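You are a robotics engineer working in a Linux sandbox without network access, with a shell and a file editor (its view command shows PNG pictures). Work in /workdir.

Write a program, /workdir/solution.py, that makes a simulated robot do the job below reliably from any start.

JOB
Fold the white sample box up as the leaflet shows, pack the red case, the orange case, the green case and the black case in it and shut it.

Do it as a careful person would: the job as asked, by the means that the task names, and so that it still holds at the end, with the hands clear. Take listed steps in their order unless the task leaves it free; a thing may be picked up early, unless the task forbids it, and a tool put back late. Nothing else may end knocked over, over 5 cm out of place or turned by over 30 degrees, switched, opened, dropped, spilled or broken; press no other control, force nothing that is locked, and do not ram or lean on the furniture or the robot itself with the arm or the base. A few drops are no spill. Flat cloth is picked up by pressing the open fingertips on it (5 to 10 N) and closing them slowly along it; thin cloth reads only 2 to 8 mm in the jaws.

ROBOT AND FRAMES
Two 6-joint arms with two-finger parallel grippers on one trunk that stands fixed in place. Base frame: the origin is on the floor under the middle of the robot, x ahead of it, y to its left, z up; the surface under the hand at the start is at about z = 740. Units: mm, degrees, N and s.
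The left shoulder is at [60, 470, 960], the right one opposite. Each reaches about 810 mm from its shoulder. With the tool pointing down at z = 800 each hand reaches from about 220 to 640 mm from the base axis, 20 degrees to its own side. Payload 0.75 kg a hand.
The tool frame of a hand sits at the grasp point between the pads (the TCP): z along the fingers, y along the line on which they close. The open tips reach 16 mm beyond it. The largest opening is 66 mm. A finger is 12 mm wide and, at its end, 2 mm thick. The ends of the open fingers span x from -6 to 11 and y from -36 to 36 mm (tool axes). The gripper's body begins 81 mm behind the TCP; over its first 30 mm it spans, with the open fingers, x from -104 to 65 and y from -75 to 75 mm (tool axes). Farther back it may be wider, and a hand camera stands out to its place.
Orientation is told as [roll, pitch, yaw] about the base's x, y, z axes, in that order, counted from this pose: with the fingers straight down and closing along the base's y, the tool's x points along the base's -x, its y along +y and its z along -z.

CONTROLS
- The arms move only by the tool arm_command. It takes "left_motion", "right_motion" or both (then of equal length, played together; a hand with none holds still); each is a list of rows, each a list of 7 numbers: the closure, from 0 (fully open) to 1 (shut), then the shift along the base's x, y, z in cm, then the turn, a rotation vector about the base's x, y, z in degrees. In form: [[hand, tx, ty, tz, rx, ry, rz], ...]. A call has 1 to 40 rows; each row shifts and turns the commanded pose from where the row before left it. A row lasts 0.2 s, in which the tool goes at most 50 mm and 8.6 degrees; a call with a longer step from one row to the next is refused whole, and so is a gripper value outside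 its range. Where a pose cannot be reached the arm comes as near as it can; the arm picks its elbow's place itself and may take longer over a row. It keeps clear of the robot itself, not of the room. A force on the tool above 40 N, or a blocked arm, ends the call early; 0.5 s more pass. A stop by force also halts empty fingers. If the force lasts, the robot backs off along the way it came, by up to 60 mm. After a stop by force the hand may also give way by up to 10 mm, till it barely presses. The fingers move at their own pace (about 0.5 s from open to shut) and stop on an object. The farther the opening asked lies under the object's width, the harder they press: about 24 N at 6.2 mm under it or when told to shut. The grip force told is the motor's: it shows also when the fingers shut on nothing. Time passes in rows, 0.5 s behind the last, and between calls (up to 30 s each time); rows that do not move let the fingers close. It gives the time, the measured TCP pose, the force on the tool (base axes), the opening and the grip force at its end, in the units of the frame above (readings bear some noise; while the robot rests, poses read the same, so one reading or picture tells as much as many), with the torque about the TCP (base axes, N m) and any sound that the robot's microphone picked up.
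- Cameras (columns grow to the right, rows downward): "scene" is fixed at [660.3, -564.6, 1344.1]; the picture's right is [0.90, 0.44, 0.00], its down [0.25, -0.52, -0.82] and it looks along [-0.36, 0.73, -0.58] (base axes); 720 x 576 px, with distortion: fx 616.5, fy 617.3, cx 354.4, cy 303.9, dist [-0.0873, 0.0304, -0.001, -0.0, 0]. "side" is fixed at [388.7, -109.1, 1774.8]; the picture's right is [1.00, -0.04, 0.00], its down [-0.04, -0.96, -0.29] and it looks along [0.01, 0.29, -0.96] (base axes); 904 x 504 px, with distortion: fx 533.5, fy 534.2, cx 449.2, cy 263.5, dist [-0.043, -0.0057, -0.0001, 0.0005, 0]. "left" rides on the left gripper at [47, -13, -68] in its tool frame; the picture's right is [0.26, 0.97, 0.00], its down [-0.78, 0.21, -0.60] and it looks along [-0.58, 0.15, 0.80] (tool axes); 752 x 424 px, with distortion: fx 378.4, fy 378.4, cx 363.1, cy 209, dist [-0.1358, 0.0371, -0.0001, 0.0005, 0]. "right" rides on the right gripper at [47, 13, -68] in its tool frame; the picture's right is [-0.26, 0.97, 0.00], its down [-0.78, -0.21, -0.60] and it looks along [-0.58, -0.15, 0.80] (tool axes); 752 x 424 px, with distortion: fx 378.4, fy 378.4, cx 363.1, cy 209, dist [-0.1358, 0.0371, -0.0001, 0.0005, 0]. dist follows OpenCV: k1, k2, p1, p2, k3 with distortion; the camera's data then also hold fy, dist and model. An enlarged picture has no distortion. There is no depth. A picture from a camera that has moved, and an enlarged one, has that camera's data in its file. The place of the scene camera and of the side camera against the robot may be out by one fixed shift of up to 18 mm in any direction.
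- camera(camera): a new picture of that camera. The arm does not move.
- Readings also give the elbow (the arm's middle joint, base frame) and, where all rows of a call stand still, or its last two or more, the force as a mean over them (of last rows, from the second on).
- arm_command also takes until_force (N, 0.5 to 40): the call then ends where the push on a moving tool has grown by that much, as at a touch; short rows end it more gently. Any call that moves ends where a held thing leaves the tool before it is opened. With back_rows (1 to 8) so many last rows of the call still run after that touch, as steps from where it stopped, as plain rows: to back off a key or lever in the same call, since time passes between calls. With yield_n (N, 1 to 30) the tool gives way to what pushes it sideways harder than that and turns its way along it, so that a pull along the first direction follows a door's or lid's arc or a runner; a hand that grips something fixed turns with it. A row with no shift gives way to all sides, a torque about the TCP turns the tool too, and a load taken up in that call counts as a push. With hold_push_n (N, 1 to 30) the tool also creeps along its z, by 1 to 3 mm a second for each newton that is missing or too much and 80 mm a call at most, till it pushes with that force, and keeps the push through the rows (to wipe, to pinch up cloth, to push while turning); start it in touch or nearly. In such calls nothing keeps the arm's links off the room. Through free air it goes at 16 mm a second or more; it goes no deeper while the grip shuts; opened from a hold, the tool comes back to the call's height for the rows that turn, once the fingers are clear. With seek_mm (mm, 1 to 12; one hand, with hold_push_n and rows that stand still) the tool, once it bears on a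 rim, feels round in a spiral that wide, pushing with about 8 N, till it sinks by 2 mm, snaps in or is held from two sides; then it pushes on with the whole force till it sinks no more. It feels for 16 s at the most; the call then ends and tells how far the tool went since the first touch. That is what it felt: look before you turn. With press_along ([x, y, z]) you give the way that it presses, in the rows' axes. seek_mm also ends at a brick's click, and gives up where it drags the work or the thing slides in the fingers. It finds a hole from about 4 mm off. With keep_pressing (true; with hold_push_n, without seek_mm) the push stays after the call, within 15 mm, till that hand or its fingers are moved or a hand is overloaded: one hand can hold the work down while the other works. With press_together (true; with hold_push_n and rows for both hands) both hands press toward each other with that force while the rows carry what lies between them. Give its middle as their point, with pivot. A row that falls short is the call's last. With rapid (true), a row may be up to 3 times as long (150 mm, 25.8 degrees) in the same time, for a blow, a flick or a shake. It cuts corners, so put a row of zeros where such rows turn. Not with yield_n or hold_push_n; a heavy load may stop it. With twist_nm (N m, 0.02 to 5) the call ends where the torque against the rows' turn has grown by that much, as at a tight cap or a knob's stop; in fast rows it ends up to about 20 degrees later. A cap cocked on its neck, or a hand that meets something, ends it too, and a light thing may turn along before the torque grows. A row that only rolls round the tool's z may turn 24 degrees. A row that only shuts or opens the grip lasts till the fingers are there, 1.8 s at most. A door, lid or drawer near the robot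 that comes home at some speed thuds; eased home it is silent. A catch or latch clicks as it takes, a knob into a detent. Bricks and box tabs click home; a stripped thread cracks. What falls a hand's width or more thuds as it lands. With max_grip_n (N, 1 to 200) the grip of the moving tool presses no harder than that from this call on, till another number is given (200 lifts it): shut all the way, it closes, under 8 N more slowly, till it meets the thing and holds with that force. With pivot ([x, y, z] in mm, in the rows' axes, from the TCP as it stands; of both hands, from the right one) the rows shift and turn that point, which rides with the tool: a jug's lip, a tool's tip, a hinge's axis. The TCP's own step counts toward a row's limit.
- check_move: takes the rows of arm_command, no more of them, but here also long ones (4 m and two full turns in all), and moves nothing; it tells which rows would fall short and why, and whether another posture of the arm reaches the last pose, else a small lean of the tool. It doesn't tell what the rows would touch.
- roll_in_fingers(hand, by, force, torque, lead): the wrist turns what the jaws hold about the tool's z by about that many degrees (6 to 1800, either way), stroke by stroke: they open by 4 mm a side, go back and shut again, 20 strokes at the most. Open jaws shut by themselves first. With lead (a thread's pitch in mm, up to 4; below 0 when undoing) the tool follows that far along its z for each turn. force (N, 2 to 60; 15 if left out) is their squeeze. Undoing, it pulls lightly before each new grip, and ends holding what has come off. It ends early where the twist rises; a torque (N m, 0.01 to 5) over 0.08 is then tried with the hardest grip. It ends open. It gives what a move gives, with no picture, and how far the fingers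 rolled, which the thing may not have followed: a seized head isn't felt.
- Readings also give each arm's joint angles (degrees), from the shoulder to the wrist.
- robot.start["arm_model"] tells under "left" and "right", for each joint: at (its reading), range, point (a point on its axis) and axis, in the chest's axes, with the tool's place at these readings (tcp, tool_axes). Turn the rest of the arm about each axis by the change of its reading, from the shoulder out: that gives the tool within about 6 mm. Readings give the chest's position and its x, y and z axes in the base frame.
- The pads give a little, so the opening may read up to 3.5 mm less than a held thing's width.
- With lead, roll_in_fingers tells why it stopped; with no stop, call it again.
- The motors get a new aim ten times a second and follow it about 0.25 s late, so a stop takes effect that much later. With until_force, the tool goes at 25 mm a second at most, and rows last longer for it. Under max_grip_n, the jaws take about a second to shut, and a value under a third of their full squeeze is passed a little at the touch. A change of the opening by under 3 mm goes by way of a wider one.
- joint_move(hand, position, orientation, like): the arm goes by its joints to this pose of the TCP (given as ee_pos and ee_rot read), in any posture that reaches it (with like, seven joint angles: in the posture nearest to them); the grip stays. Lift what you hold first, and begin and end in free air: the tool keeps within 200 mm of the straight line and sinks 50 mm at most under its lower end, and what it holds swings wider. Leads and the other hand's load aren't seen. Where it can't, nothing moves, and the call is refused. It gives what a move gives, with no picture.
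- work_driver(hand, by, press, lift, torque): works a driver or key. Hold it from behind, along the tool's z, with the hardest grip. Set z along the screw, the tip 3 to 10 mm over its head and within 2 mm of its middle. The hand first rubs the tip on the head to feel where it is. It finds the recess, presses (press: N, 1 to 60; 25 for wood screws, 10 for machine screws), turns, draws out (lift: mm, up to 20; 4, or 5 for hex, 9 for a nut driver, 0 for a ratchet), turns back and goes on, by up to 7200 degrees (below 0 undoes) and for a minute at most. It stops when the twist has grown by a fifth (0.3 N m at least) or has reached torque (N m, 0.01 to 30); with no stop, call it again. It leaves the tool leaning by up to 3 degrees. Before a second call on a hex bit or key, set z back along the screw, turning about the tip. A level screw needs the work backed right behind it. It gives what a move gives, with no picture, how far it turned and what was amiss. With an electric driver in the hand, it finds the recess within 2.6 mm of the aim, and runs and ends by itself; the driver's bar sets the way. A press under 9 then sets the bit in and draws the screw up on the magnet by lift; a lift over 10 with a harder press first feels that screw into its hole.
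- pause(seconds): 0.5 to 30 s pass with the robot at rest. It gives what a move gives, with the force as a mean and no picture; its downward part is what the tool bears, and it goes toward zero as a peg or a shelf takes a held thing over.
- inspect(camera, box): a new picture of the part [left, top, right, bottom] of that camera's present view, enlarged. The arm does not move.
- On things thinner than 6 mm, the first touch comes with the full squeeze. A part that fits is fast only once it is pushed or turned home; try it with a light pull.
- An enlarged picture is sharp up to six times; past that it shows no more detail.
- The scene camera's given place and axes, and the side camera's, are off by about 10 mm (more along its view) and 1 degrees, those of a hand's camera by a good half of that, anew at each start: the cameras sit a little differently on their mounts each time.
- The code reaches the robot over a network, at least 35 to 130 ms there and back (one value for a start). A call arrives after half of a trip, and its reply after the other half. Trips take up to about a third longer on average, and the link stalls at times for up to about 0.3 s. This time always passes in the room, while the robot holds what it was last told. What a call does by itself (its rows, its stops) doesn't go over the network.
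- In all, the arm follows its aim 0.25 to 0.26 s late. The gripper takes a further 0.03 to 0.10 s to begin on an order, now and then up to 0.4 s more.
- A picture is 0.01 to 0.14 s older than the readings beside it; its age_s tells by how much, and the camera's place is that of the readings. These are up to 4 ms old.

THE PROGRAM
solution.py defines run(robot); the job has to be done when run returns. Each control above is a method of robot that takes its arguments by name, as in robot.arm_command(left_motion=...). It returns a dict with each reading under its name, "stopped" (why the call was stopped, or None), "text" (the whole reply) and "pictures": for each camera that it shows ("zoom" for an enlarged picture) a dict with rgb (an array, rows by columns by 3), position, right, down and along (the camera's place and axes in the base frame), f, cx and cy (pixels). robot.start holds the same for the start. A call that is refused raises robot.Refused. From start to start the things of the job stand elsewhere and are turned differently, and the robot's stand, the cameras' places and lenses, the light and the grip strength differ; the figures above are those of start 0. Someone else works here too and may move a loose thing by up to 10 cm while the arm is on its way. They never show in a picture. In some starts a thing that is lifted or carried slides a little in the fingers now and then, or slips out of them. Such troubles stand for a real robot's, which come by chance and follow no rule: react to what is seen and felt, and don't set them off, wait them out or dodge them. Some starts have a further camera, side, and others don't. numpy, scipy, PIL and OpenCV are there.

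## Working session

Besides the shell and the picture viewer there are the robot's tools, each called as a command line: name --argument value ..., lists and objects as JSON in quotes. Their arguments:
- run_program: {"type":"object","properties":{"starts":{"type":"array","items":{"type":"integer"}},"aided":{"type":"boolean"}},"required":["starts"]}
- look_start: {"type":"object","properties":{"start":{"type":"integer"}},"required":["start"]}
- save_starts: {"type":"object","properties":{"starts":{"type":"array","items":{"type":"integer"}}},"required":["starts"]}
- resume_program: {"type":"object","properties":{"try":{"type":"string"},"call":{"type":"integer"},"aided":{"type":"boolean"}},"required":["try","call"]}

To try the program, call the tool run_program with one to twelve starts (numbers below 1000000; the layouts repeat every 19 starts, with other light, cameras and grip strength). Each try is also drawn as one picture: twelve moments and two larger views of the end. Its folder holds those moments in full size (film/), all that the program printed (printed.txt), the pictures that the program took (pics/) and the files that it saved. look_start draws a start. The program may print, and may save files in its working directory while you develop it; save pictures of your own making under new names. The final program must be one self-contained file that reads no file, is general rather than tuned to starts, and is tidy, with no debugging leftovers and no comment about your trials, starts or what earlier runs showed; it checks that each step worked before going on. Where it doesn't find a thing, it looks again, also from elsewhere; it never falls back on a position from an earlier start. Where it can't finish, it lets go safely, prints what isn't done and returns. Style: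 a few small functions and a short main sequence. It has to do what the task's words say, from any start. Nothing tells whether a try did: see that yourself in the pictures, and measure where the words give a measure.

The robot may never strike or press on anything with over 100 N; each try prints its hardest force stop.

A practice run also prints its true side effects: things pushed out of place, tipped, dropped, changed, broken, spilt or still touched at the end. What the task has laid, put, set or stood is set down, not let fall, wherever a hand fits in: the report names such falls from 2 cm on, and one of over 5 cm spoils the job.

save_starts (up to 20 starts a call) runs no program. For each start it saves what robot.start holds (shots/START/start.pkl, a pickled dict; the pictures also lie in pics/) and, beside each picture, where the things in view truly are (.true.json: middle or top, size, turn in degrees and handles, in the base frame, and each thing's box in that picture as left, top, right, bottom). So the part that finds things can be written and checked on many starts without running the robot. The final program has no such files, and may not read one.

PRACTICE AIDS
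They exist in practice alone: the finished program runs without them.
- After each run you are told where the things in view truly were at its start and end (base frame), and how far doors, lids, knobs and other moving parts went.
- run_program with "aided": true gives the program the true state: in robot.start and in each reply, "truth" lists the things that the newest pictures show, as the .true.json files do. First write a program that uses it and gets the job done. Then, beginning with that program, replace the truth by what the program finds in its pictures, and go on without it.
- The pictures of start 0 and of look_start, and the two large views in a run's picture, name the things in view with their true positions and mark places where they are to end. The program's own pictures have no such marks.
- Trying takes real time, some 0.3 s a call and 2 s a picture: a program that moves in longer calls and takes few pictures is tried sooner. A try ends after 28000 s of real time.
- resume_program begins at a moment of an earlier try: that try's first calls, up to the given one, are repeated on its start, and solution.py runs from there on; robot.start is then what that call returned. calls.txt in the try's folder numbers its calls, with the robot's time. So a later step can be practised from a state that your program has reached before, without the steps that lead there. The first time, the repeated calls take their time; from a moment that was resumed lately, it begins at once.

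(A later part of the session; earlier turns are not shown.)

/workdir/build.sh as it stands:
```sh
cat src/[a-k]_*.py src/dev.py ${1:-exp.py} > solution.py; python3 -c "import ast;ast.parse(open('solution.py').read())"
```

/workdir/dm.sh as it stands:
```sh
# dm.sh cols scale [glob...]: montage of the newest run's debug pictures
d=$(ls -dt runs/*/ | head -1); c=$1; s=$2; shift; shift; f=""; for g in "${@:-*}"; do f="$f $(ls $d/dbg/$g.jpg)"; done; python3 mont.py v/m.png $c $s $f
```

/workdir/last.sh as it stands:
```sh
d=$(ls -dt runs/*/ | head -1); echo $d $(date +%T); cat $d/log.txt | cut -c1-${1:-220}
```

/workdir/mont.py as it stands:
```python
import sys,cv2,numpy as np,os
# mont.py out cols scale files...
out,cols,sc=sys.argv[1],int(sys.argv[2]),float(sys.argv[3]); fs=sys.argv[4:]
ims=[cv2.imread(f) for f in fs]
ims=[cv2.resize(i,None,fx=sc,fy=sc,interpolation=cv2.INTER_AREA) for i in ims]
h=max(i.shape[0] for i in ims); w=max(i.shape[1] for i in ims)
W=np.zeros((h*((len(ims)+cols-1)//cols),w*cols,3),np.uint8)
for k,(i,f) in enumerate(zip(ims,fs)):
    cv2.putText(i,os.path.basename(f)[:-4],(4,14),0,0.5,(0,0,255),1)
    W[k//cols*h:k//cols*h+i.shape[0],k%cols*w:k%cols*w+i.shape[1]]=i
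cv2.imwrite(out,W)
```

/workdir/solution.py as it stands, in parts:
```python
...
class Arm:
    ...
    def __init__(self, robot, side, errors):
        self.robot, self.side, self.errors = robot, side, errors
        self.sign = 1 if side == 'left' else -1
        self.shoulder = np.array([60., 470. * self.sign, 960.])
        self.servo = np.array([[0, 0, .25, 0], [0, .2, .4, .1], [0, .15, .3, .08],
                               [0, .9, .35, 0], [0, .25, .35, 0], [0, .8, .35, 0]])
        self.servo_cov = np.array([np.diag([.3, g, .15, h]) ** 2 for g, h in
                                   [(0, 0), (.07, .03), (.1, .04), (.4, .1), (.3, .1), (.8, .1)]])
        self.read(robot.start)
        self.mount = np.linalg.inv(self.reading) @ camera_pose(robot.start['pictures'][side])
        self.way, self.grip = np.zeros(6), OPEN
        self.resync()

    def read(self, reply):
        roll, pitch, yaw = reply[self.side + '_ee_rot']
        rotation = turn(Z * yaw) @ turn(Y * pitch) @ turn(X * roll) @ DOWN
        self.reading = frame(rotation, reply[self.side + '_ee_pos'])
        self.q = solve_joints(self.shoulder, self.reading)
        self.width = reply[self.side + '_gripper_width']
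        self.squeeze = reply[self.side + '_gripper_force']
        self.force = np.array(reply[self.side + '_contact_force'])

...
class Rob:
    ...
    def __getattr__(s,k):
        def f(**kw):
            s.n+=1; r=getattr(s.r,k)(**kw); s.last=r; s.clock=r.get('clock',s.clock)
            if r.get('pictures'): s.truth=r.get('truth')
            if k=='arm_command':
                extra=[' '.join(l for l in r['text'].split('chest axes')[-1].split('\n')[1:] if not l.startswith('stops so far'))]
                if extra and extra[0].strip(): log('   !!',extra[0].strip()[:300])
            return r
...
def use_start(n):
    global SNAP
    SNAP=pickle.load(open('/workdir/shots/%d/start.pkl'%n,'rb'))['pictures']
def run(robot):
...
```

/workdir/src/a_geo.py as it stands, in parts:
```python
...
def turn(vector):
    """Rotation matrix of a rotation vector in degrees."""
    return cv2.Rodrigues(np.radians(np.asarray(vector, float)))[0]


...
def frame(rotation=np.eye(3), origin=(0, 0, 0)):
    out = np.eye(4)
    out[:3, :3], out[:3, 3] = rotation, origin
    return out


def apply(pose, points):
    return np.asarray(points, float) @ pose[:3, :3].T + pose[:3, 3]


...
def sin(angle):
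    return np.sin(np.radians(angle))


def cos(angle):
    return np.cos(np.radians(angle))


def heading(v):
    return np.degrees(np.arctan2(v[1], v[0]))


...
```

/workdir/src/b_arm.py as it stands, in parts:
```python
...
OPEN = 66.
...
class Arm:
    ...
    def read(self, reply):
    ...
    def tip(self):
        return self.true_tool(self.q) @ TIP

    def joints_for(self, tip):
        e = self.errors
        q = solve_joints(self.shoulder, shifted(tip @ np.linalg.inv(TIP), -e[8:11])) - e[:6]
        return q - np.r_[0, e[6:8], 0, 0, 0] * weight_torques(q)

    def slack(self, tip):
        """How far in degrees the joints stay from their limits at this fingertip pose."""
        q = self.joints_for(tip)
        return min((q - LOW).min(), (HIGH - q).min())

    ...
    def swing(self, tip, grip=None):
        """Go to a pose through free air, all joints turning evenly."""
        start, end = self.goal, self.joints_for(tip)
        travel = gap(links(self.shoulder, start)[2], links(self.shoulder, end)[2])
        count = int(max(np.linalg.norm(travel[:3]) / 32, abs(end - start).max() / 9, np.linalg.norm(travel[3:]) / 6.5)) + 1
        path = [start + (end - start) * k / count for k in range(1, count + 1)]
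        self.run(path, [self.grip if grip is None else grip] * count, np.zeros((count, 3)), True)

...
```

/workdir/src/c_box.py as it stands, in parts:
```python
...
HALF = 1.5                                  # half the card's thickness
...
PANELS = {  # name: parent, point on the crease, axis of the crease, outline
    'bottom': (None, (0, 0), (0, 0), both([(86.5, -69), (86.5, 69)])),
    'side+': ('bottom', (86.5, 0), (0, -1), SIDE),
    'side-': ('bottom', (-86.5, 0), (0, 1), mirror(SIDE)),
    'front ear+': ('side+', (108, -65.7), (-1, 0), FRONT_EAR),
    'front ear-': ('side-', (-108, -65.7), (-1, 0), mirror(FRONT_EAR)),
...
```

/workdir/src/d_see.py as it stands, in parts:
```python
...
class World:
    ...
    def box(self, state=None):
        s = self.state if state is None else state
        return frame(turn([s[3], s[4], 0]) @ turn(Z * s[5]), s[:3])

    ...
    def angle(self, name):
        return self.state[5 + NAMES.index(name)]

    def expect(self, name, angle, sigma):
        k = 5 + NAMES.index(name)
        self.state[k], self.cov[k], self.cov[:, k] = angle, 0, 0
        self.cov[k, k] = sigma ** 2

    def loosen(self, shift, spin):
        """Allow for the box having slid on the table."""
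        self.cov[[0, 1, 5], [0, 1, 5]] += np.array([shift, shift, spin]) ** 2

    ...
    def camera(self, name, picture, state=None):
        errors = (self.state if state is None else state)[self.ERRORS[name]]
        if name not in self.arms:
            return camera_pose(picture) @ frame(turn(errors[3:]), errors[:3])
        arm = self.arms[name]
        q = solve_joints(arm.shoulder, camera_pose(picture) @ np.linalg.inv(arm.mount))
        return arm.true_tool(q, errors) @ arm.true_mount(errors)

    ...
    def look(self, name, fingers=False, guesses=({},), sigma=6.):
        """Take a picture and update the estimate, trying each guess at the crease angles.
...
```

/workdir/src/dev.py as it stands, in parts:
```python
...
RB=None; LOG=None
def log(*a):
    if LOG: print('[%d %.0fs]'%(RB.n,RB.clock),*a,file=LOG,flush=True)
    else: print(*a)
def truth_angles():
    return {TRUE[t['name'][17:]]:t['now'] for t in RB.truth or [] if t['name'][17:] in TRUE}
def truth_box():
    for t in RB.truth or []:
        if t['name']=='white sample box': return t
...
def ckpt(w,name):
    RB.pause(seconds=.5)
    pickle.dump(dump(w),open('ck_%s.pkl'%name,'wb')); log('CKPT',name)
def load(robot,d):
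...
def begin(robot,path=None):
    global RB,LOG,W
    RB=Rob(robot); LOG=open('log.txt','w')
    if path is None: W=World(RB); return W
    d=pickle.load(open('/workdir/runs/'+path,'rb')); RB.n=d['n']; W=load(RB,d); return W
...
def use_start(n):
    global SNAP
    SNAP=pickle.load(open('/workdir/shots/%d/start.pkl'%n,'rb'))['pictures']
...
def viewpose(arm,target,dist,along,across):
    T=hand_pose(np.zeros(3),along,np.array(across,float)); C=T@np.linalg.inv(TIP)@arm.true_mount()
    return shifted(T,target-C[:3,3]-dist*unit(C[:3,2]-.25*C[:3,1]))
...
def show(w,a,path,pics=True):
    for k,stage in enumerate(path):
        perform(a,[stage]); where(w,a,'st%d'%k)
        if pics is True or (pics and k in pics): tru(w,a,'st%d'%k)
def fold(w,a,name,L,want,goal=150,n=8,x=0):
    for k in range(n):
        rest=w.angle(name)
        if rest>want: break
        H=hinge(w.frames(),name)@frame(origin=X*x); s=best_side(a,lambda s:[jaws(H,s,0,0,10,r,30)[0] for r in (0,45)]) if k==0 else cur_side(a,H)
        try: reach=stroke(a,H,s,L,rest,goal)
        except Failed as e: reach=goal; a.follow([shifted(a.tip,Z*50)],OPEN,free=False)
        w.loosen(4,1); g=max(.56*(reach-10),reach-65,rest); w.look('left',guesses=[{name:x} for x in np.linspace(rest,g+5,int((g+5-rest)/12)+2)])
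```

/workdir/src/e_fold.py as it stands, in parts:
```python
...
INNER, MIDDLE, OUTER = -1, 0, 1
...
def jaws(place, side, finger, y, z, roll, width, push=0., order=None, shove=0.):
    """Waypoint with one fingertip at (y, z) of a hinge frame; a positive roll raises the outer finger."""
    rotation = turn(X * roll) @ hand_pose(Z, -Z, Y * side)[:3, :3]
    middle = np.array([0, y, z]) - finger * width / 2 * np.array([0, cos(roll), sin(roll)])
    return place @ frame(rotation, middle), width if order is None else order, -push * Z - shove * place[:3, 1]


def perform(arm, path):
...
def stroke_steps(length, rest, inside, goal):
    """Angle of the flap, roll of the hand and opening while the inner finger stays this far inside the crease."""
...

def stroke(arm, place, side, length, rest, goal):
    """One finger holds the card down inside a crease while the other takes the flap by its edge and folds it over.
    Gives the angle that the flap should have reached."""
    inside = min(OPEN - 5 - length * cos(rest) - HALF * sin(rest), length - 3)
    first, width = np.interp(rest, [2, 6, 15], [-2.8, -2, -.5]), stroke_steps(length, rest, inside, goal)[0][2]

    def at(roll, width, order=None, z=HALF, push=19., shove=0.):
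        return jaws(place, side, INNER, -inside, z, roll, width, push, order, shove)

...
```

```bash
cd /workdir && cat >> src/e_fold.py <<'E'


def ear_path(box, name, rest, goal=132.):
    """One finger stands on the bottom inside a corner while the other sweeps the ear round toward it."""
    corner = np.sign(PANELS[name][1])
    stand = np.array([22., 32.])

    def at(angle, z=HALF, push=14.):
        reach, off = np.interp(angle, [-8, 130], [15, 37]), np.interp(angle, [-8, 130], [21, 2])
        sweep = reach * np.array([sin(angle), -cos(angle)]) - off * np.array([cos(angle), sin(angle)])
        a, b = ((np.array([86.5, 65.7]) - p) * corner for p in (stand, sweep))
        place = box @ frame(turn(Z * (heading(b - a) - 90)), np.r_[a, 0])
        return jaws(place, corner.prod(), INNER, 0, z, 5, min(np.linalg.norm(b - a), OPEN), push)

    start, back = min(rest - 3, 50), np.linspace(goal, 45, 10)
    return [(0, [at(start, 70, 0)]), (100, [at(start, 9, 0)]), (40, [at(start, 1, 0), at(start)]),
            (70, [at(angle) for angle in np.linspace(start, goal, 16)]),
            (90, [at(angle) for angle in back] + [at(45, 4, 0)]), (100, [at(45, 70, 0)])]
E
cat >> src/dev.py <<'E'
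def retruth(w,cam='side'):
    RB.camera(camera=cam); b=truth_box(); w.place(*b['centre'][:2],b['yaw'],3,1.5)
    for k,v in truth_angles().items(): w.expect(k,v,1.5)
def overview(w,a,centre=(0,0,0),dist=260):
    c=apply(w.box(),centre); Rz=turn(Z*heading(c-a.shoulder)); a.swing(viewpose(a,c,dist,Rz@(0,0,-1),Rz@Y),66)
E
cat > exp.py <<'E'
def main(robot):
    w=begin(robot,'046_start18/ck_a.pkl'); use_start(18); a=w.arms['left']
    retruth(w); w.expect('side-',79,2); overview(w,a); w.look('left')
    for name in ('front ear+','back ear+','back ear-','front ear-'):
        P=ear_path(w.box(),name,w.angle(name)); log(name,[a.joints_for(p[0])[5].round() for p in P[3][1][::5]],min(a.slack(p[0]) for p in P[3][1]),(np.linalg.inv(w.box())@P[3][1][0][0])[:2,0])
    for name in ('front ear+',):
        P=ear_path(w.box(),name,w.angle(name)); show(w,a,P,pics=(2,3,4))
        w.loosen(4,1); w.look('left',guesses=[{name:x} for x in (0,30,50,70)])
    ckpt(w,'a')
E
sh build.sh; tail -2 runs/046_start18/calls.txt
```

```text
136 246.2 s camera
137 249.0 s pause
```

resume_program --try "046_start18" --call 137 --aided true

```text
start 18: the program ran to its end; ended at 276 s after 14 calls; force stops 3, the hardest at 53 N; side effects: none; picture: runs/047_start18/film.png
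truly, at the start (base frame, mm): white sample box middle [404.0, 214.0, 741.0], turned 31.0 degrees; case middle [617.0, 96.0, 748.0], turned -80.0 degrees; white sample box inside top [403.0, 216.0, 743.0], turned 31.0 degrees; case middle [542.0, -77.0, 748.0], turned 33.0 degrees; case middle [657.0, -128.0, 748.0], turned 2.0 degrees; case middle [413.0, -58.0, 748.0], turned -4.0 degrees; white sample box left side middle [311.0, 158.0, 741.0], turned to 0.0 degrees (shut 90.0, open 0.0); white sample box front wall middle [451.0, 137.0, 741.0], turned to -0.0 degrees (shut 90.0, open 0.0); white sample box left front ear middle [360.0, 79.0, 741.0], turned to -0.0 degrees (shut 90.0, open 0.0); white sample box wall top middle [464.0, 116.0, 741.0], turned to -0.0 degrees (shut 90.0, open 0.0); white sample box back wall middle [356.0, 292.0, 741.0], turned to -0.0 degrees (shut 90.0, open 0.0); white sample box left back ear middle [265.0, 235.0, 741.0], turned to 0.0 degrees (shut 90.0, open 0.0); white sample box inner wall middle [477.0, 95.0, 741.0], turned to 0.0 degrees (shut 90.0, open 0.0); white sample box right side middle [496.0, 271.0, 741.0], turned to 0.0 degrees (shut 90.0, open 0.0); white sample box right front ear middle [544.0, 191.0, 741.0], turned to -0.0 degrees (shut 90.0, open 0.0); white sample box right back ear middle [449.0, 347.0, 741.0], turned to 0.0 degrees (shut 90.0, open 0.0)
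truly, at the end (base frame, mm): white sample box middle [394.0, 196.0, 742.0], turned 30.0 degrees; case middle [617.0, 96.0, 748.0], turned -80.0 degrees; white sample box inside top [394.0, 198.0, 743.0], turned 30.0 degrees; case middle [542.0, -77.0, 748.0], turned 33.0 degrees; case middle [657.0, -128.0, 748.0], turned 2.0 degrees; case middle [413.0, -58.0, 748.0], turned -4.0 degrees; white sample box right front ear middle [532.0, 169.0, 751.0], turned to -1.6 degrees (shut 90.0, open 0.0); white sample box right side middle [486.0, 249.0, 752.0], turned to 28.7 degrees (shut 90.0, open 0.0); white sample box front wall middle [440.0, 118.0, 742.0], turned to 0.1 degrees (shut 90.0, open 0.0); white sample box wall top middle [452.0, 96.0, 742.0], turned to -0.1 degrees (shut 90.0, open 0.0); white sample box inner wall middle [464.0, 75.0, 742.0], turned to -0.0 degrees (shut 90.0, open 0.0); white sample box right back ear middle [441.0, 327.0, 752.0], turned to 0.1 degrees (shut 90.0, open 0.0); white sample box back wall middle [349.0, 275.0, 742.0], turned to 0.0 degrees (shut 90.0, open 0.0); white sample box left front ear middle [347.0, 62.0, 742.0], turned to 0.3 degrees (shut 90.0, open 0.0); white sample box left side middle [301.0, 143.0, 742.0], turned to 0.4 degrees (shut 90.0, open 0.0); box leaflet middle [628.0, 419.0, 873.0], turned -51.0 degrees
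truly, parts that move: white sample box left side turns from 90 (shut) to 0 (open) degrees: 0 at the start, 0 to 0.4 on the way, 0.4 at the end; white sample box front wall turns from 90 (shut) to 0 (open) degrees: -0 at the start, -0 to 1.1 on the way, 0.1 at the end; white sample box left front ear turns from 90 (shut) to 0 (open) degrees: -0 at the start, -0 to 0.5 on the way, 0.3 at the end; white sample box wall top turns from 90 (shut) to 0 (open) degrees: -0 at the start, -0.1 to -0 on the way, -0.1 at the end; white sample box back wall turns from 90 (shut) to 0 (open) degrees: -0 at the start, -0 to 0.5 on the way, 0 at the end; white sample box left back ear turns from 90 (shut) to 0 (open) degrees: 0 at the start, 0 to 0.6 on the way, 0.6 at the end; white sample box inner wall turns from 90 (shut) to 0 (open) degrees: 0 at the start, 0 to 0 on the way, -0 at the end; white sample box right side turns from 90 (shut) to 0 (open) degrees: 0 at the start, 0 to 115.9 on the way, 28.7 at the end
```

```bash
cd /workdir && sh last.sh; bash dm.sh 3 0.7
```

```text
runs/047_start18/ 19:53:16
[137 0s] RESYNC left [39.3 12.5  3.   1.2 -3.2  1.2]
[140 252s] look left 0.87/322 [404.8 195.9  33.3] s+=50 s-=79 | T(405 195 741 y33 t0) s+=51
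[140 252s] front ear+ [np.float64(-105.0), np.float64(-77.0), np.float64(-49.0), np.float64(-18.0)] 20.715515024973698 [-0.7 -0.7]
[140 252s] back ear+ [np.float64(-18.0), np.float64(-44.0), np.float64(-69.0), np.float64(-95.0)] 29.67709500413615 [-0.7  0.7]
[140 252s] back ear- [np.float64(65.0), np.float64(89.0), np.float64(114.0), np.float64(138.0)] 30.458569000093604 [0.7 0.7]
[140 252s] front ear- [np.float64(148.0), np.float64(121.0), np.float64(93.0), np.float64(62.0)] 19.819961568639343 [ 0.7 -0.7]
[141 257s] st0 left tip [ 88.3 -55.6  80. ] dir [  5.6  -9.8 -99.4] goalerr [2.3 1.4 7.3] f [-14.5   7.6   1.8] w 66.0 0.1
[142 258s] st1 left tip [ 84.7 -56.3   9.5] dir [  4.8  -7.8 -99.6] goalerr [-1.3  0.6 -2.2] f [ 3.2 -2.2  6. ] w 66.0 0.1
[143 260s] st2 left tip [ 84.1 -54.3   2.6] dir [  4.5  -6.9 -99.7] goalerr [-1.9  2.6 -1.6] f [ 3.4 -1.4 17.1] w 65.0 0.0
[144 260s] pic st2 T(392 197 741 y29 t0) s+=8 F=1
[145 267s] st3 left tip [ 56.8 -38.7   0.3] dir [ -7.8  -5.3 -99.6] goalerr [-4.3 -0.7 -1.7] f [ 9.4 -6.5 18.4] w 10.3 0.0
[146 267s] pic st3 T(396 193 741 y27 t0) s+=29 fe+=-1
[147 271s] st4 left tip [ 69.6 -53.7   2.2] dir [ -0.2  -6.2 -99.8] goalerr [-2.4  9.1 -4.4] f [-1.1 -0.1 -6.8] w 56.9 0.0
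[148 271s] pic st4 T(394 196 742 y30 t0) s+=23 fe+=-2
[149 273s] st5 left tip [ 75.  -65.2  79.2] dir [  1.5  -9.7 -99.5] goalerr [ 3.  -2.5  6.6] f [-2.2  1.3 -8. ] w 56.9 0.2
[150 273s] look left 0.37/79 [398.4 195.8  33. ] s+=50 s-=79 fe+=6 | T(394 196 742 y30 t0) s+=29 fe+=-2
[151 276s] CKPT a
```

```bash
cd /workdir && ls runs/047_start18; paste runs/046_start18/calls.txt runs/047_start18/calls.txt | sed -n '8,14p;28,38p;60,66p;134,139p'; cat runs/047_start18/printed.txt | head
```

```text
calls.txt
ck_a.pkl
dbg
film
film.png
log.txt
pics
printed.txt
solution.py
8 14.3 s camera	8 14.3 s camera
9 15.9 s arm_command	9 15.9 s arm_command
10 17.1 s arm_command	10 17.1 s arm_command
11 18.4 s arm_command	11 18.4 s arm_command
12 19.2 s arm_command	12 19.2 s arm_command
13 24.7 s arm_command	13 24.7 s arm_command
14 26.0 s arm_command	14 25.9 s arm_command
28 45.0 s arm_command	28 49.5 s arm_command
29 46.6 s arm_command	29 51.1 s arm_command
30 48.2 s arm_command	30 52.7 s arm_command
31 50.2 s arm_command	31 54.7 s arm_command
32 51.8 s arm_command	32 56.3 s arm_command
33 52.6 s arm_command	33 57.1 s arm_command
34 53.8 s arm_command	34 58.3 s arm_command
35 53.8 s camera	35 58.3 s camera
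36 58.4 s arm_command	36 62.9 s arm_command
37 59.6 s arm_command	37 64.1 s arm_command
38 61.0 s arm_command	38 65.4 s arm_command
60 106.7 s arm_command	60 110.0 s arm_command
61 108.1 s arm_command	61 111.4 s arm_command
62 114.2 s arm_command	62 117.7 s arm_command
63 115.0 s arm_command	63 118.7 s arm_command
64 116.9 s arm_command	64 120.7 s arm_command
65 118.1 s arm_command	65 121.8 s arm_command
66 118.1 s camera	66 121.9 s camera
134 244.9 s arm_command	134 246.3 s arm_command
135 246.2 s arm_command	135 247.5 s arm_command
136 246.2 s camera	136 247.6 s camera
137 249.0 s pause	137 250.3 s pause
	138 250.4 s camera
	139 252.0 s arm_command
```

```bash
cd /workdir && paste runs/046_start18/calls.txt runs/047_start18/calls.txt | head -137 | awk '{d=$2-p; e=$6-q; p=$2; q=$6; if ((d-e)>0.25||(e-d)>0.25) print $1,$4,d,e}'; ls runs/047_start18/pics | head -50; python3 - <<'E'
import json,glob
for f in sorted(glob.glob('/workdir/runs/047_start18/pics/*left.json'))[:14]:
    g=f.replace('047','046')
    try: a=json.load(open(f)); b=json.load(open(g)); print(f[-14:],a['position'],b['position'])
    except Exception as e: print(f[-14:],e)
E
```

```text
19 arm_command 1.2 1.7
25 arm_command 1.2 0.8
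26 arm_command 0.9 5.5
47 arm_command 1.3 0.8
55 arm_command 6.5 6
70 arm_command 6.3 5.8
77 arm_command 0.8 1.3
79 arm_command 1.8 1.3
117 arm_command 1.5 0.8
118 arm_command 4.7 5.1
125 arm_command 6.4 5.8
127 arm_command 2.1 1.1
132 arm_command 1.2 1.6
169_side.json
169_side.png
171_left.json
171_left.png
176_left.json
176_left.png
178_left.json
178_left.png
180_left.json
180_left.png
183_left.json
183_left.png
/171_left.json [Errno 2] No such file or directory: '/workdir/runs/046_start18/pics/171_left.json'
/176_left.json [Errno 2] No such file or directory: '/workdir/runs/046_start18/pics/176_left.json'
/178_left.json [Errno 2] No such file or directory: '/workdir/runs/046_start18/pics/178_left.json'
/180_left.json [Errno 2] No such file or directory: '/workdir/runs/046_start18/pics/180_left.json'
/183_left.json [Errno 2] No such file or directory: '/workdir/runs/046_start18/pics/183_left.json'
```

```bash
cd /workdir && python3 - <<'E'
s=open('src/e_fold.py').read()
i=s.index("def stroke(arm"); j=s.index("def ear_path")
s=s[:i]+'''def springback(peak):
    """Angle that a crease keeps after being bent this far."""
    return max(.56 * (peak - 12), peak - 65)


def stroke(arm, place, side, length, rest, goal):
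    """One finger holds the card down inside a crease while the other takes the flap by its edge and folds it over.
    Gives the angle that the flap should have reached."""
    inside = min(OPEN - 5 - length * cos(rest) - HALF * sin(rest), length - 3)
    first, width = np.interp(rest, [2, 6, 15], [-2.8, -2, -.5]), stroke_steps(length, rest, inside, goal)[0][2]

    def at(roll, width, order=None, z=HALF, push=18., shove=0.):
        return jaws(place, side, INNER, -inside, z, roll, width, push, order, shove)

    perform(arm, [(0, [at(first, OPEN, z=60, push=0)]), (100, [at(first, OPEN, z=9, push=0)]),
                  (40, [at(first, OPEN, z=1, push=0), at(first, OPEN, z=1, push=13)])])
    if rest < 35:
        for extra in (5, 8.5, 12):
            perform(arm, [(40, [at(first, width + 4 - extra / 2, width - extra, push=13 + extra / 4)])])
            if arm.squeeze > (6 if rest < 8 else 4):
                break
        held = apply(np.linalg.inv(place), arm.tip[:3, 3])[1] - arm.width / 2
        inside -= width - arm.width + .5
        place = place @ frame(origin=Y * (held + inside))
    steps = stroke_steps(length, rest, inside, goal)
    if rest < 35:
        chunks = np.split(steps[:6], 6) if rest < 8 else np.split(steps[:10], [3, 5, 7])
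        for k, chunk in enumerate(chunks):
            roll = chunk[-1][1]
            order = arm.grip - 3.3 * (arm.squeeze + 12 * sin(roll) - 3 * (arm.width - chunk[-1][2]) < 9)
            perform(arm, [(20 if rest < 8 else 40, [at(r, w, order, shove=3) for _, r, w in chunk])])
            log('    r%.0f'%roll,arm.width,arm.squeeze,'plan %.1f'%chunk[-1][2],np.linalg.norm(arm.force).round())
            if arm.squeeze < 1 and roll < 20:
                break
        steps = [step for step in steps if step[1] <= roll]
    else:
        preload = np.interp([angle - roll for angle, roll, _ in steps], [30, 60], [5, 2])
        perform(arm, [(55, [at(r, w, min(w - load, arm.grip)) for (_, r, w), load in zip(steps, preload)])])
    peak = steps[-1][0]
    log('  peak',arm.width,arm.squeeze,'planned %.0f d=%.0f'%(peak,inside),np.linalg.norm(arm.force).round())
    back = [step for step in steps[::-1] if step[0] > max(springback(peak), rest) - 4]
    _, roll, width = back[-1]
    perform(arm, [(90, [at(*steps[-1][1:], arm.grip, push=9)] + [at(r, w, push=9) for _, r, w in back] +
                   [at(roll, width, z=4, push=0), at(roll, min(width + 12, OPEN), z=5, push=0)]),
                  (100, [at(min(roll, 25), OPEN, z=60, push=0)])])
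    return peak


'''+s[j:]
open('src/e_fold.py','w').write(s)
s=open('src/dev.py').read()
s=s.replace("g=max(.56*(reach-10),reach-65,rest); w.look('left',guesses=[{name:x} for x in np.linspace(rest,g+5,int((g+5-rest)/12)+2)])","g=max(springback(reach),rest); w.look('left',guesses=[{name:x} for x in np.linspace(g+3,rest,int((g+3-rest)/12)+2)])")
open('src/dev.py','w').write(s)
E
cat > exp.py <<'E'
def main(robot):
    w=begin(robot,'013_start18/ck_cal.pkl'); use_start(18); a=w.arms['left']
    fold(w,a,'side+',42.8,77); fold(w,a,'side-',42.8,77)
    ckpt(w,'a'); overview(w,a); w.look('left')
    for name in ('front ear+',):
        P=ear_path(w.box(),name,w.angle(name)); show(w,a,P,pics=(2,3,4))
        w.loosen(4,1); w.look('left',guesses=[{name:x} for x in (0,30,50,70)])
E
sh build.sh
```

```text
(no output)
```

resume_program --try "013_start18" --call 8 --aided true

```text
start 18: the program ran to its end; ended at 21 s after 5 calls; force stops 0; side effects: sample box is still touched; sample box right side is still touched; picture: runs/048_start18/film.png
truly, at the start (base frame, mm): white sample box middle [404.0, 214.0, 741.0], turned 31.0 degrees; case middle [617.0, 96.0, 748.0], turned -80.0 degrees; white sample box inside top [403.0, 216.0, 743.0], turned 31.0 degrees; case middle [542.0, -77.0, 748.0], turned 33.0 degrees; case middle [657.0, -128.0, 748.0], turned 2.0 degrees; case middle [413.0, -58.0, 748.0], turned -4.0 degrees; white sample box left side middle [311.0, 158.0, 741.0], turned to 0.0 degrees (shut 90.0, open 0.0); white sample box front wall middle [451.0, 137.0, 741.0], turned to -0.0 degrees (shut 90.0, open 0.0); white sample box left front ear middle [360.0, 79.0, 741.0], turned to -0.0 degrees (shut 90.0, open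 0.0); white sample box wall top middle [464.0, 116.0, 741.0], turned to -0.0 degrees (shut 90.0, open 0.0); white sample box back wall middle [356.0, 292.0, 741.0], turned to -0.0 degrees (shut 90.0, open 0.0); white sample box left back ear middle [265.0, 235.0, 741.0], turned to 0.0 degrees (shut 90.0, open 0.0); white sample box inner wall middle [477.0, 95.0, 741.0], turned to 0.0 degrees (shut 90.0, open 0.0); white sample box right side middle [496.0, 271.0, 741.0], turned to 0.0 degrees (shut 90.0, open 0.0); white sample box right front ear middle [544.0, 191.0, 741.0], turned to -0.0 degrees (shut 90.0, open 0.0); white sample box right back ear middle [449.0, 347.0, 741.0], turned to 0.0 degrees (shut 90.0, open 0.0)
truly, at the end (base frame, mm): white sample box middle [406.0, 215.0, 741.0], turned 32.0 degrees; case middle [617.0, 96.0, 748.0], turned -80.0 degrees; white sample box inside top [405.0, 216.0, 743.0], turned 32.0 degrees; case middle [542.0, -77.0, 748.0], turned 33.0 degrees; case middle [657.0, -128.0, 748.0], turned 2.0 degrees; case middle [413.0, -58.0, 748.0], turned -4.0 degrees; white sample box right side middle [498.0, 272.0, 742.0], turned to 0.3 degrees (shut 90.0, open 0.0); white sample box right front ear middle [546.0, 192.0, 742.0], turned to 0.0 degrees (shut 90.0, open 0.0); white sample box right back ear middle [450.0, 348.0, 742.0], turned to 0.1 degrees (shut 90.0, open 0.0); white sample box front wall middle [453.0, 137.0, 742.0], turned to 0.0 degrees (shut 90.0, open 0.0); white sample box back wall middle [358.0, 292.0, 742.0], turned to 0.1 degrees (shut 90.0, open 0.0); white sample box wall top middle [466.0, 116.0, 742.0], turned to -0.0 degrees (shut 90.0, open 0.0); white sample box inner wall middle [479.0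, 95.0, 742.0], turned to -0.0 degrees (shut 90.0, open 0.0); white sample box right lid wing middle [395.0, 419.0, 742.0], turned to 0.0 degrees (shut 90.0, open 0.0); box leaflet middle [628.0, 419.0, 873.0], turned -51.0 degrees; white sample box lid middle [313.0, 365.0, 742.0], turned to -0.1 degrees (shut 90.0, open 0.0)
truly, parts that move: white sample box left side turns from 90 (shut) to 0 (open) degrees: 0 at the start, 0 to 0 on the way, 0 at the end; white sample box front wall turns from 90 (shut) to 0 (open) degrees: -0 at the start, -0 to -0 on the way, 0 at the end; white sample box left front ear turns from 90 (shut) to 0 (open) degrees: -0 at the start, -0 to -0 on the way, -0 at the end; white sample box wall top turns from 90 (shut) to 0 (open) degrees: -0 at the start, -0 to -0 on the way, -0 at the end; white sample box back wall turns from 90 (shut) to 0 (open) degrees: -0 at the start, -0 to 0.1 on the way, 0.1 at the end; white sample box left back ear turns from 90 (shut) to 0 (open) degrees: 0 at the start, 0 to 0 on the way, 0 at the end; white sample box inner wall turns from 90 (shut) to 0 (open) degrees: 0 at the start, 0 to 0 on the way, -0 at the end; white sample box right side turns from 90 (shut) to 0 (open) degrees: 0 at the start, 0 to 0.3 on the way, 0.3 at the end
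```

```bash
cd /workdir && sh last.sh
```

```text
runs/048_start18/ 19:55:16
[13 21s] Traceback (most recent call last):
    len(indices_or_sections)
    ~~~^^^^^^^^^^^^^^^^^^^^^
TypeError: object of type 'int' has no len()

During handling of the above exception, another exception occurred:

Traceback (most recent call last):
  File "solution.py", line 773, in run
    try: main(robot)
         ~~~~^^^^^^^
  File "solution.py", line 826, in main
    fold(w,a,'side+',42.8,77); fold(w,a,'side-',42.8,77)
    ~~~~^^^^^^^^^^^^^^^^^^^^^
  File "solution.py", line 816, in fold
    try: reach=stroke(a,H,s,L,rest,goal)
               ~~~~~~^^^^^^^^^^^^^^^^^^^
  File "solution.py", line 665, in stroke
    chunks = np.split(steps[:6], 6) if rest < 8 else np.split(steps[:10], [3, 5, 7])
             ~~~~~~~~^^^^^^^^^^^^^^
AttributeError: 'list' object has no attribute 'shape'
```

```bash
cd /workdir && sed -i 's/np.split(steps\[:6\], 6) if rest < 8 else np.split(steps\[:10\], \[3, 5, 7\])/np.split(np.array(steps[:6]), 6) if rest < 8 else np.split(np.array(steps[:10]), [3, 5, 7])/' src/e_fold.py && cat > mock.py <<'E'
"""Kinematic dry run of solution.py, to catch Python errors: python3 mock.py START"""
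import sys,os,pickle,copy,numpy as np,cv2
n=int(sys.argv[1]); S=pickle.load(open('/workdir/shots/%d/start.pkl'%n,'rb')); os.makedirs('/tmp/mock',exist_ok=True); os.chdir('/tmp/mock')
G={}; exec(compile(open('/workdir/solution.py').read(),'solution.py','exec'),G)
import json
class M:
    class Refused(Exception): pass
    def __init__(s):
        s.start=copy.copy(S); s.st={k:v for k,v in S.items() if k!='pictures'}; s.t=0; s.T={}
        s.truth=json.load(open('/workdir/shots/%d/pics/000_scene.true.json'%n))['things']; s.start['truth']=s.truth
        if len(sys.argv)>2:
            d=pickle.load(open('/workdir/runs/'+sys.argv[2],'rb'))
            for k in('left','right'): s.set(k,d['arms'][k]['aim'])
            s.start.update(s.st)
        for k in('left','right'):
            r,p,y=s.st[k+'_ee_rot']; t=G['turn']; s.T[k]=G['frame'](t(G['Z']*y)@t(G['Y']*p)@t(G['X']*r)@G['DOWN'],s.st[k+'_ee_pos'])
    def set(s,k,T):
        from scipy.spatial.transform import Rotation as R
        s.T[k]=T; s.st[k+'_ee_pos']=list(T[:3,3]); s.st[k+'_ee_rot']=list(R.from_matrix(T[:3,:3]@G['DOWN'].T).as_euler('xyz',degrees=True))
    def rep(s,**k): return dict(s.st,clock=s.t,stopped=None,text='chest axes\n',pictures={},truth=s.truth)|k
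    def arm_command(s,**kw):
        for k in('left','right'):
            rows=kw.get(k+'_motion')
            if rows:
                assert 1<=len(rows)<=40; T=s.T[k]
                for r in rows:
                    assert 0<=r[0]<=1 and np.linalg.norm(r[1:4])<=5 and np.linalg.norm(r[4:])<=8.6 and np.isfinite(r).all(),r
                    T=G['advance'](T,np.r_[np.array(r[1:4])*10,r[4:]])
                s.set(k,T); s.st[k+'_gripper_width']=min(66*(1-rows[-1][0])+3,66); s.st[k+'_gripper_force']=10.; m=len(rows)
        s.t+=.2*m+.6; return s.rep()
    def pause(s,seconds): s.t+=seconds; return s.rep()
    def camera(s,camera): return s.rep(pictures={camera:S['pictures'].get(camera,S['pictures']['scene'])})
    def inspect(s,camera,box): return s.rep(pictures={'zoom':S['pictures']['scene']})
G['World'].look=lambda s,name,fingers=False,guesses=({},),sigma=6.,**k:([s.expect(a,b,2) for a,b in guesses[0].items()],.9)[1]
G['run'](M()); L=open('log.txt').read().split('\n'); print('\n'.join(l[:160] for l in L[-int(os.environ.get('N',6)):]))
E
sh build.sh; python3 mock.py 18 013_start18/ck_cal.pkl
```

```text
[83 146s] st3 left tip [ 52.  -31.1 -16.4] dir [-10.   -3.3 -99.4] goalerr [ -9.1   7.  -18.4] f [ 0.5  0.  -0.9] w 14.085936702261689 10.0
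[84 146s] pic st3 T(404 214 741 y31 t0) 
[85 151s] st4 left tip [ 70.8 -64.5   7.3] dir [ -1.2 -11.9 -99.3] goalerr [-1.2 -1.7  0.7] f [ 0.5  0.  -0.9] w 60.22153908591694 10.0
[86 151s] pic st4 T(404 214 741 y31 t0) 
[87 152s] st5 left tip [ 70.1 -63.3  73.9] dir [ -1.1 -12.1 -99.3] goalerr [-2.  -0.6  1.3] f [ 0.5  0.  -0.9] w 60.22153908591694 10.0
```

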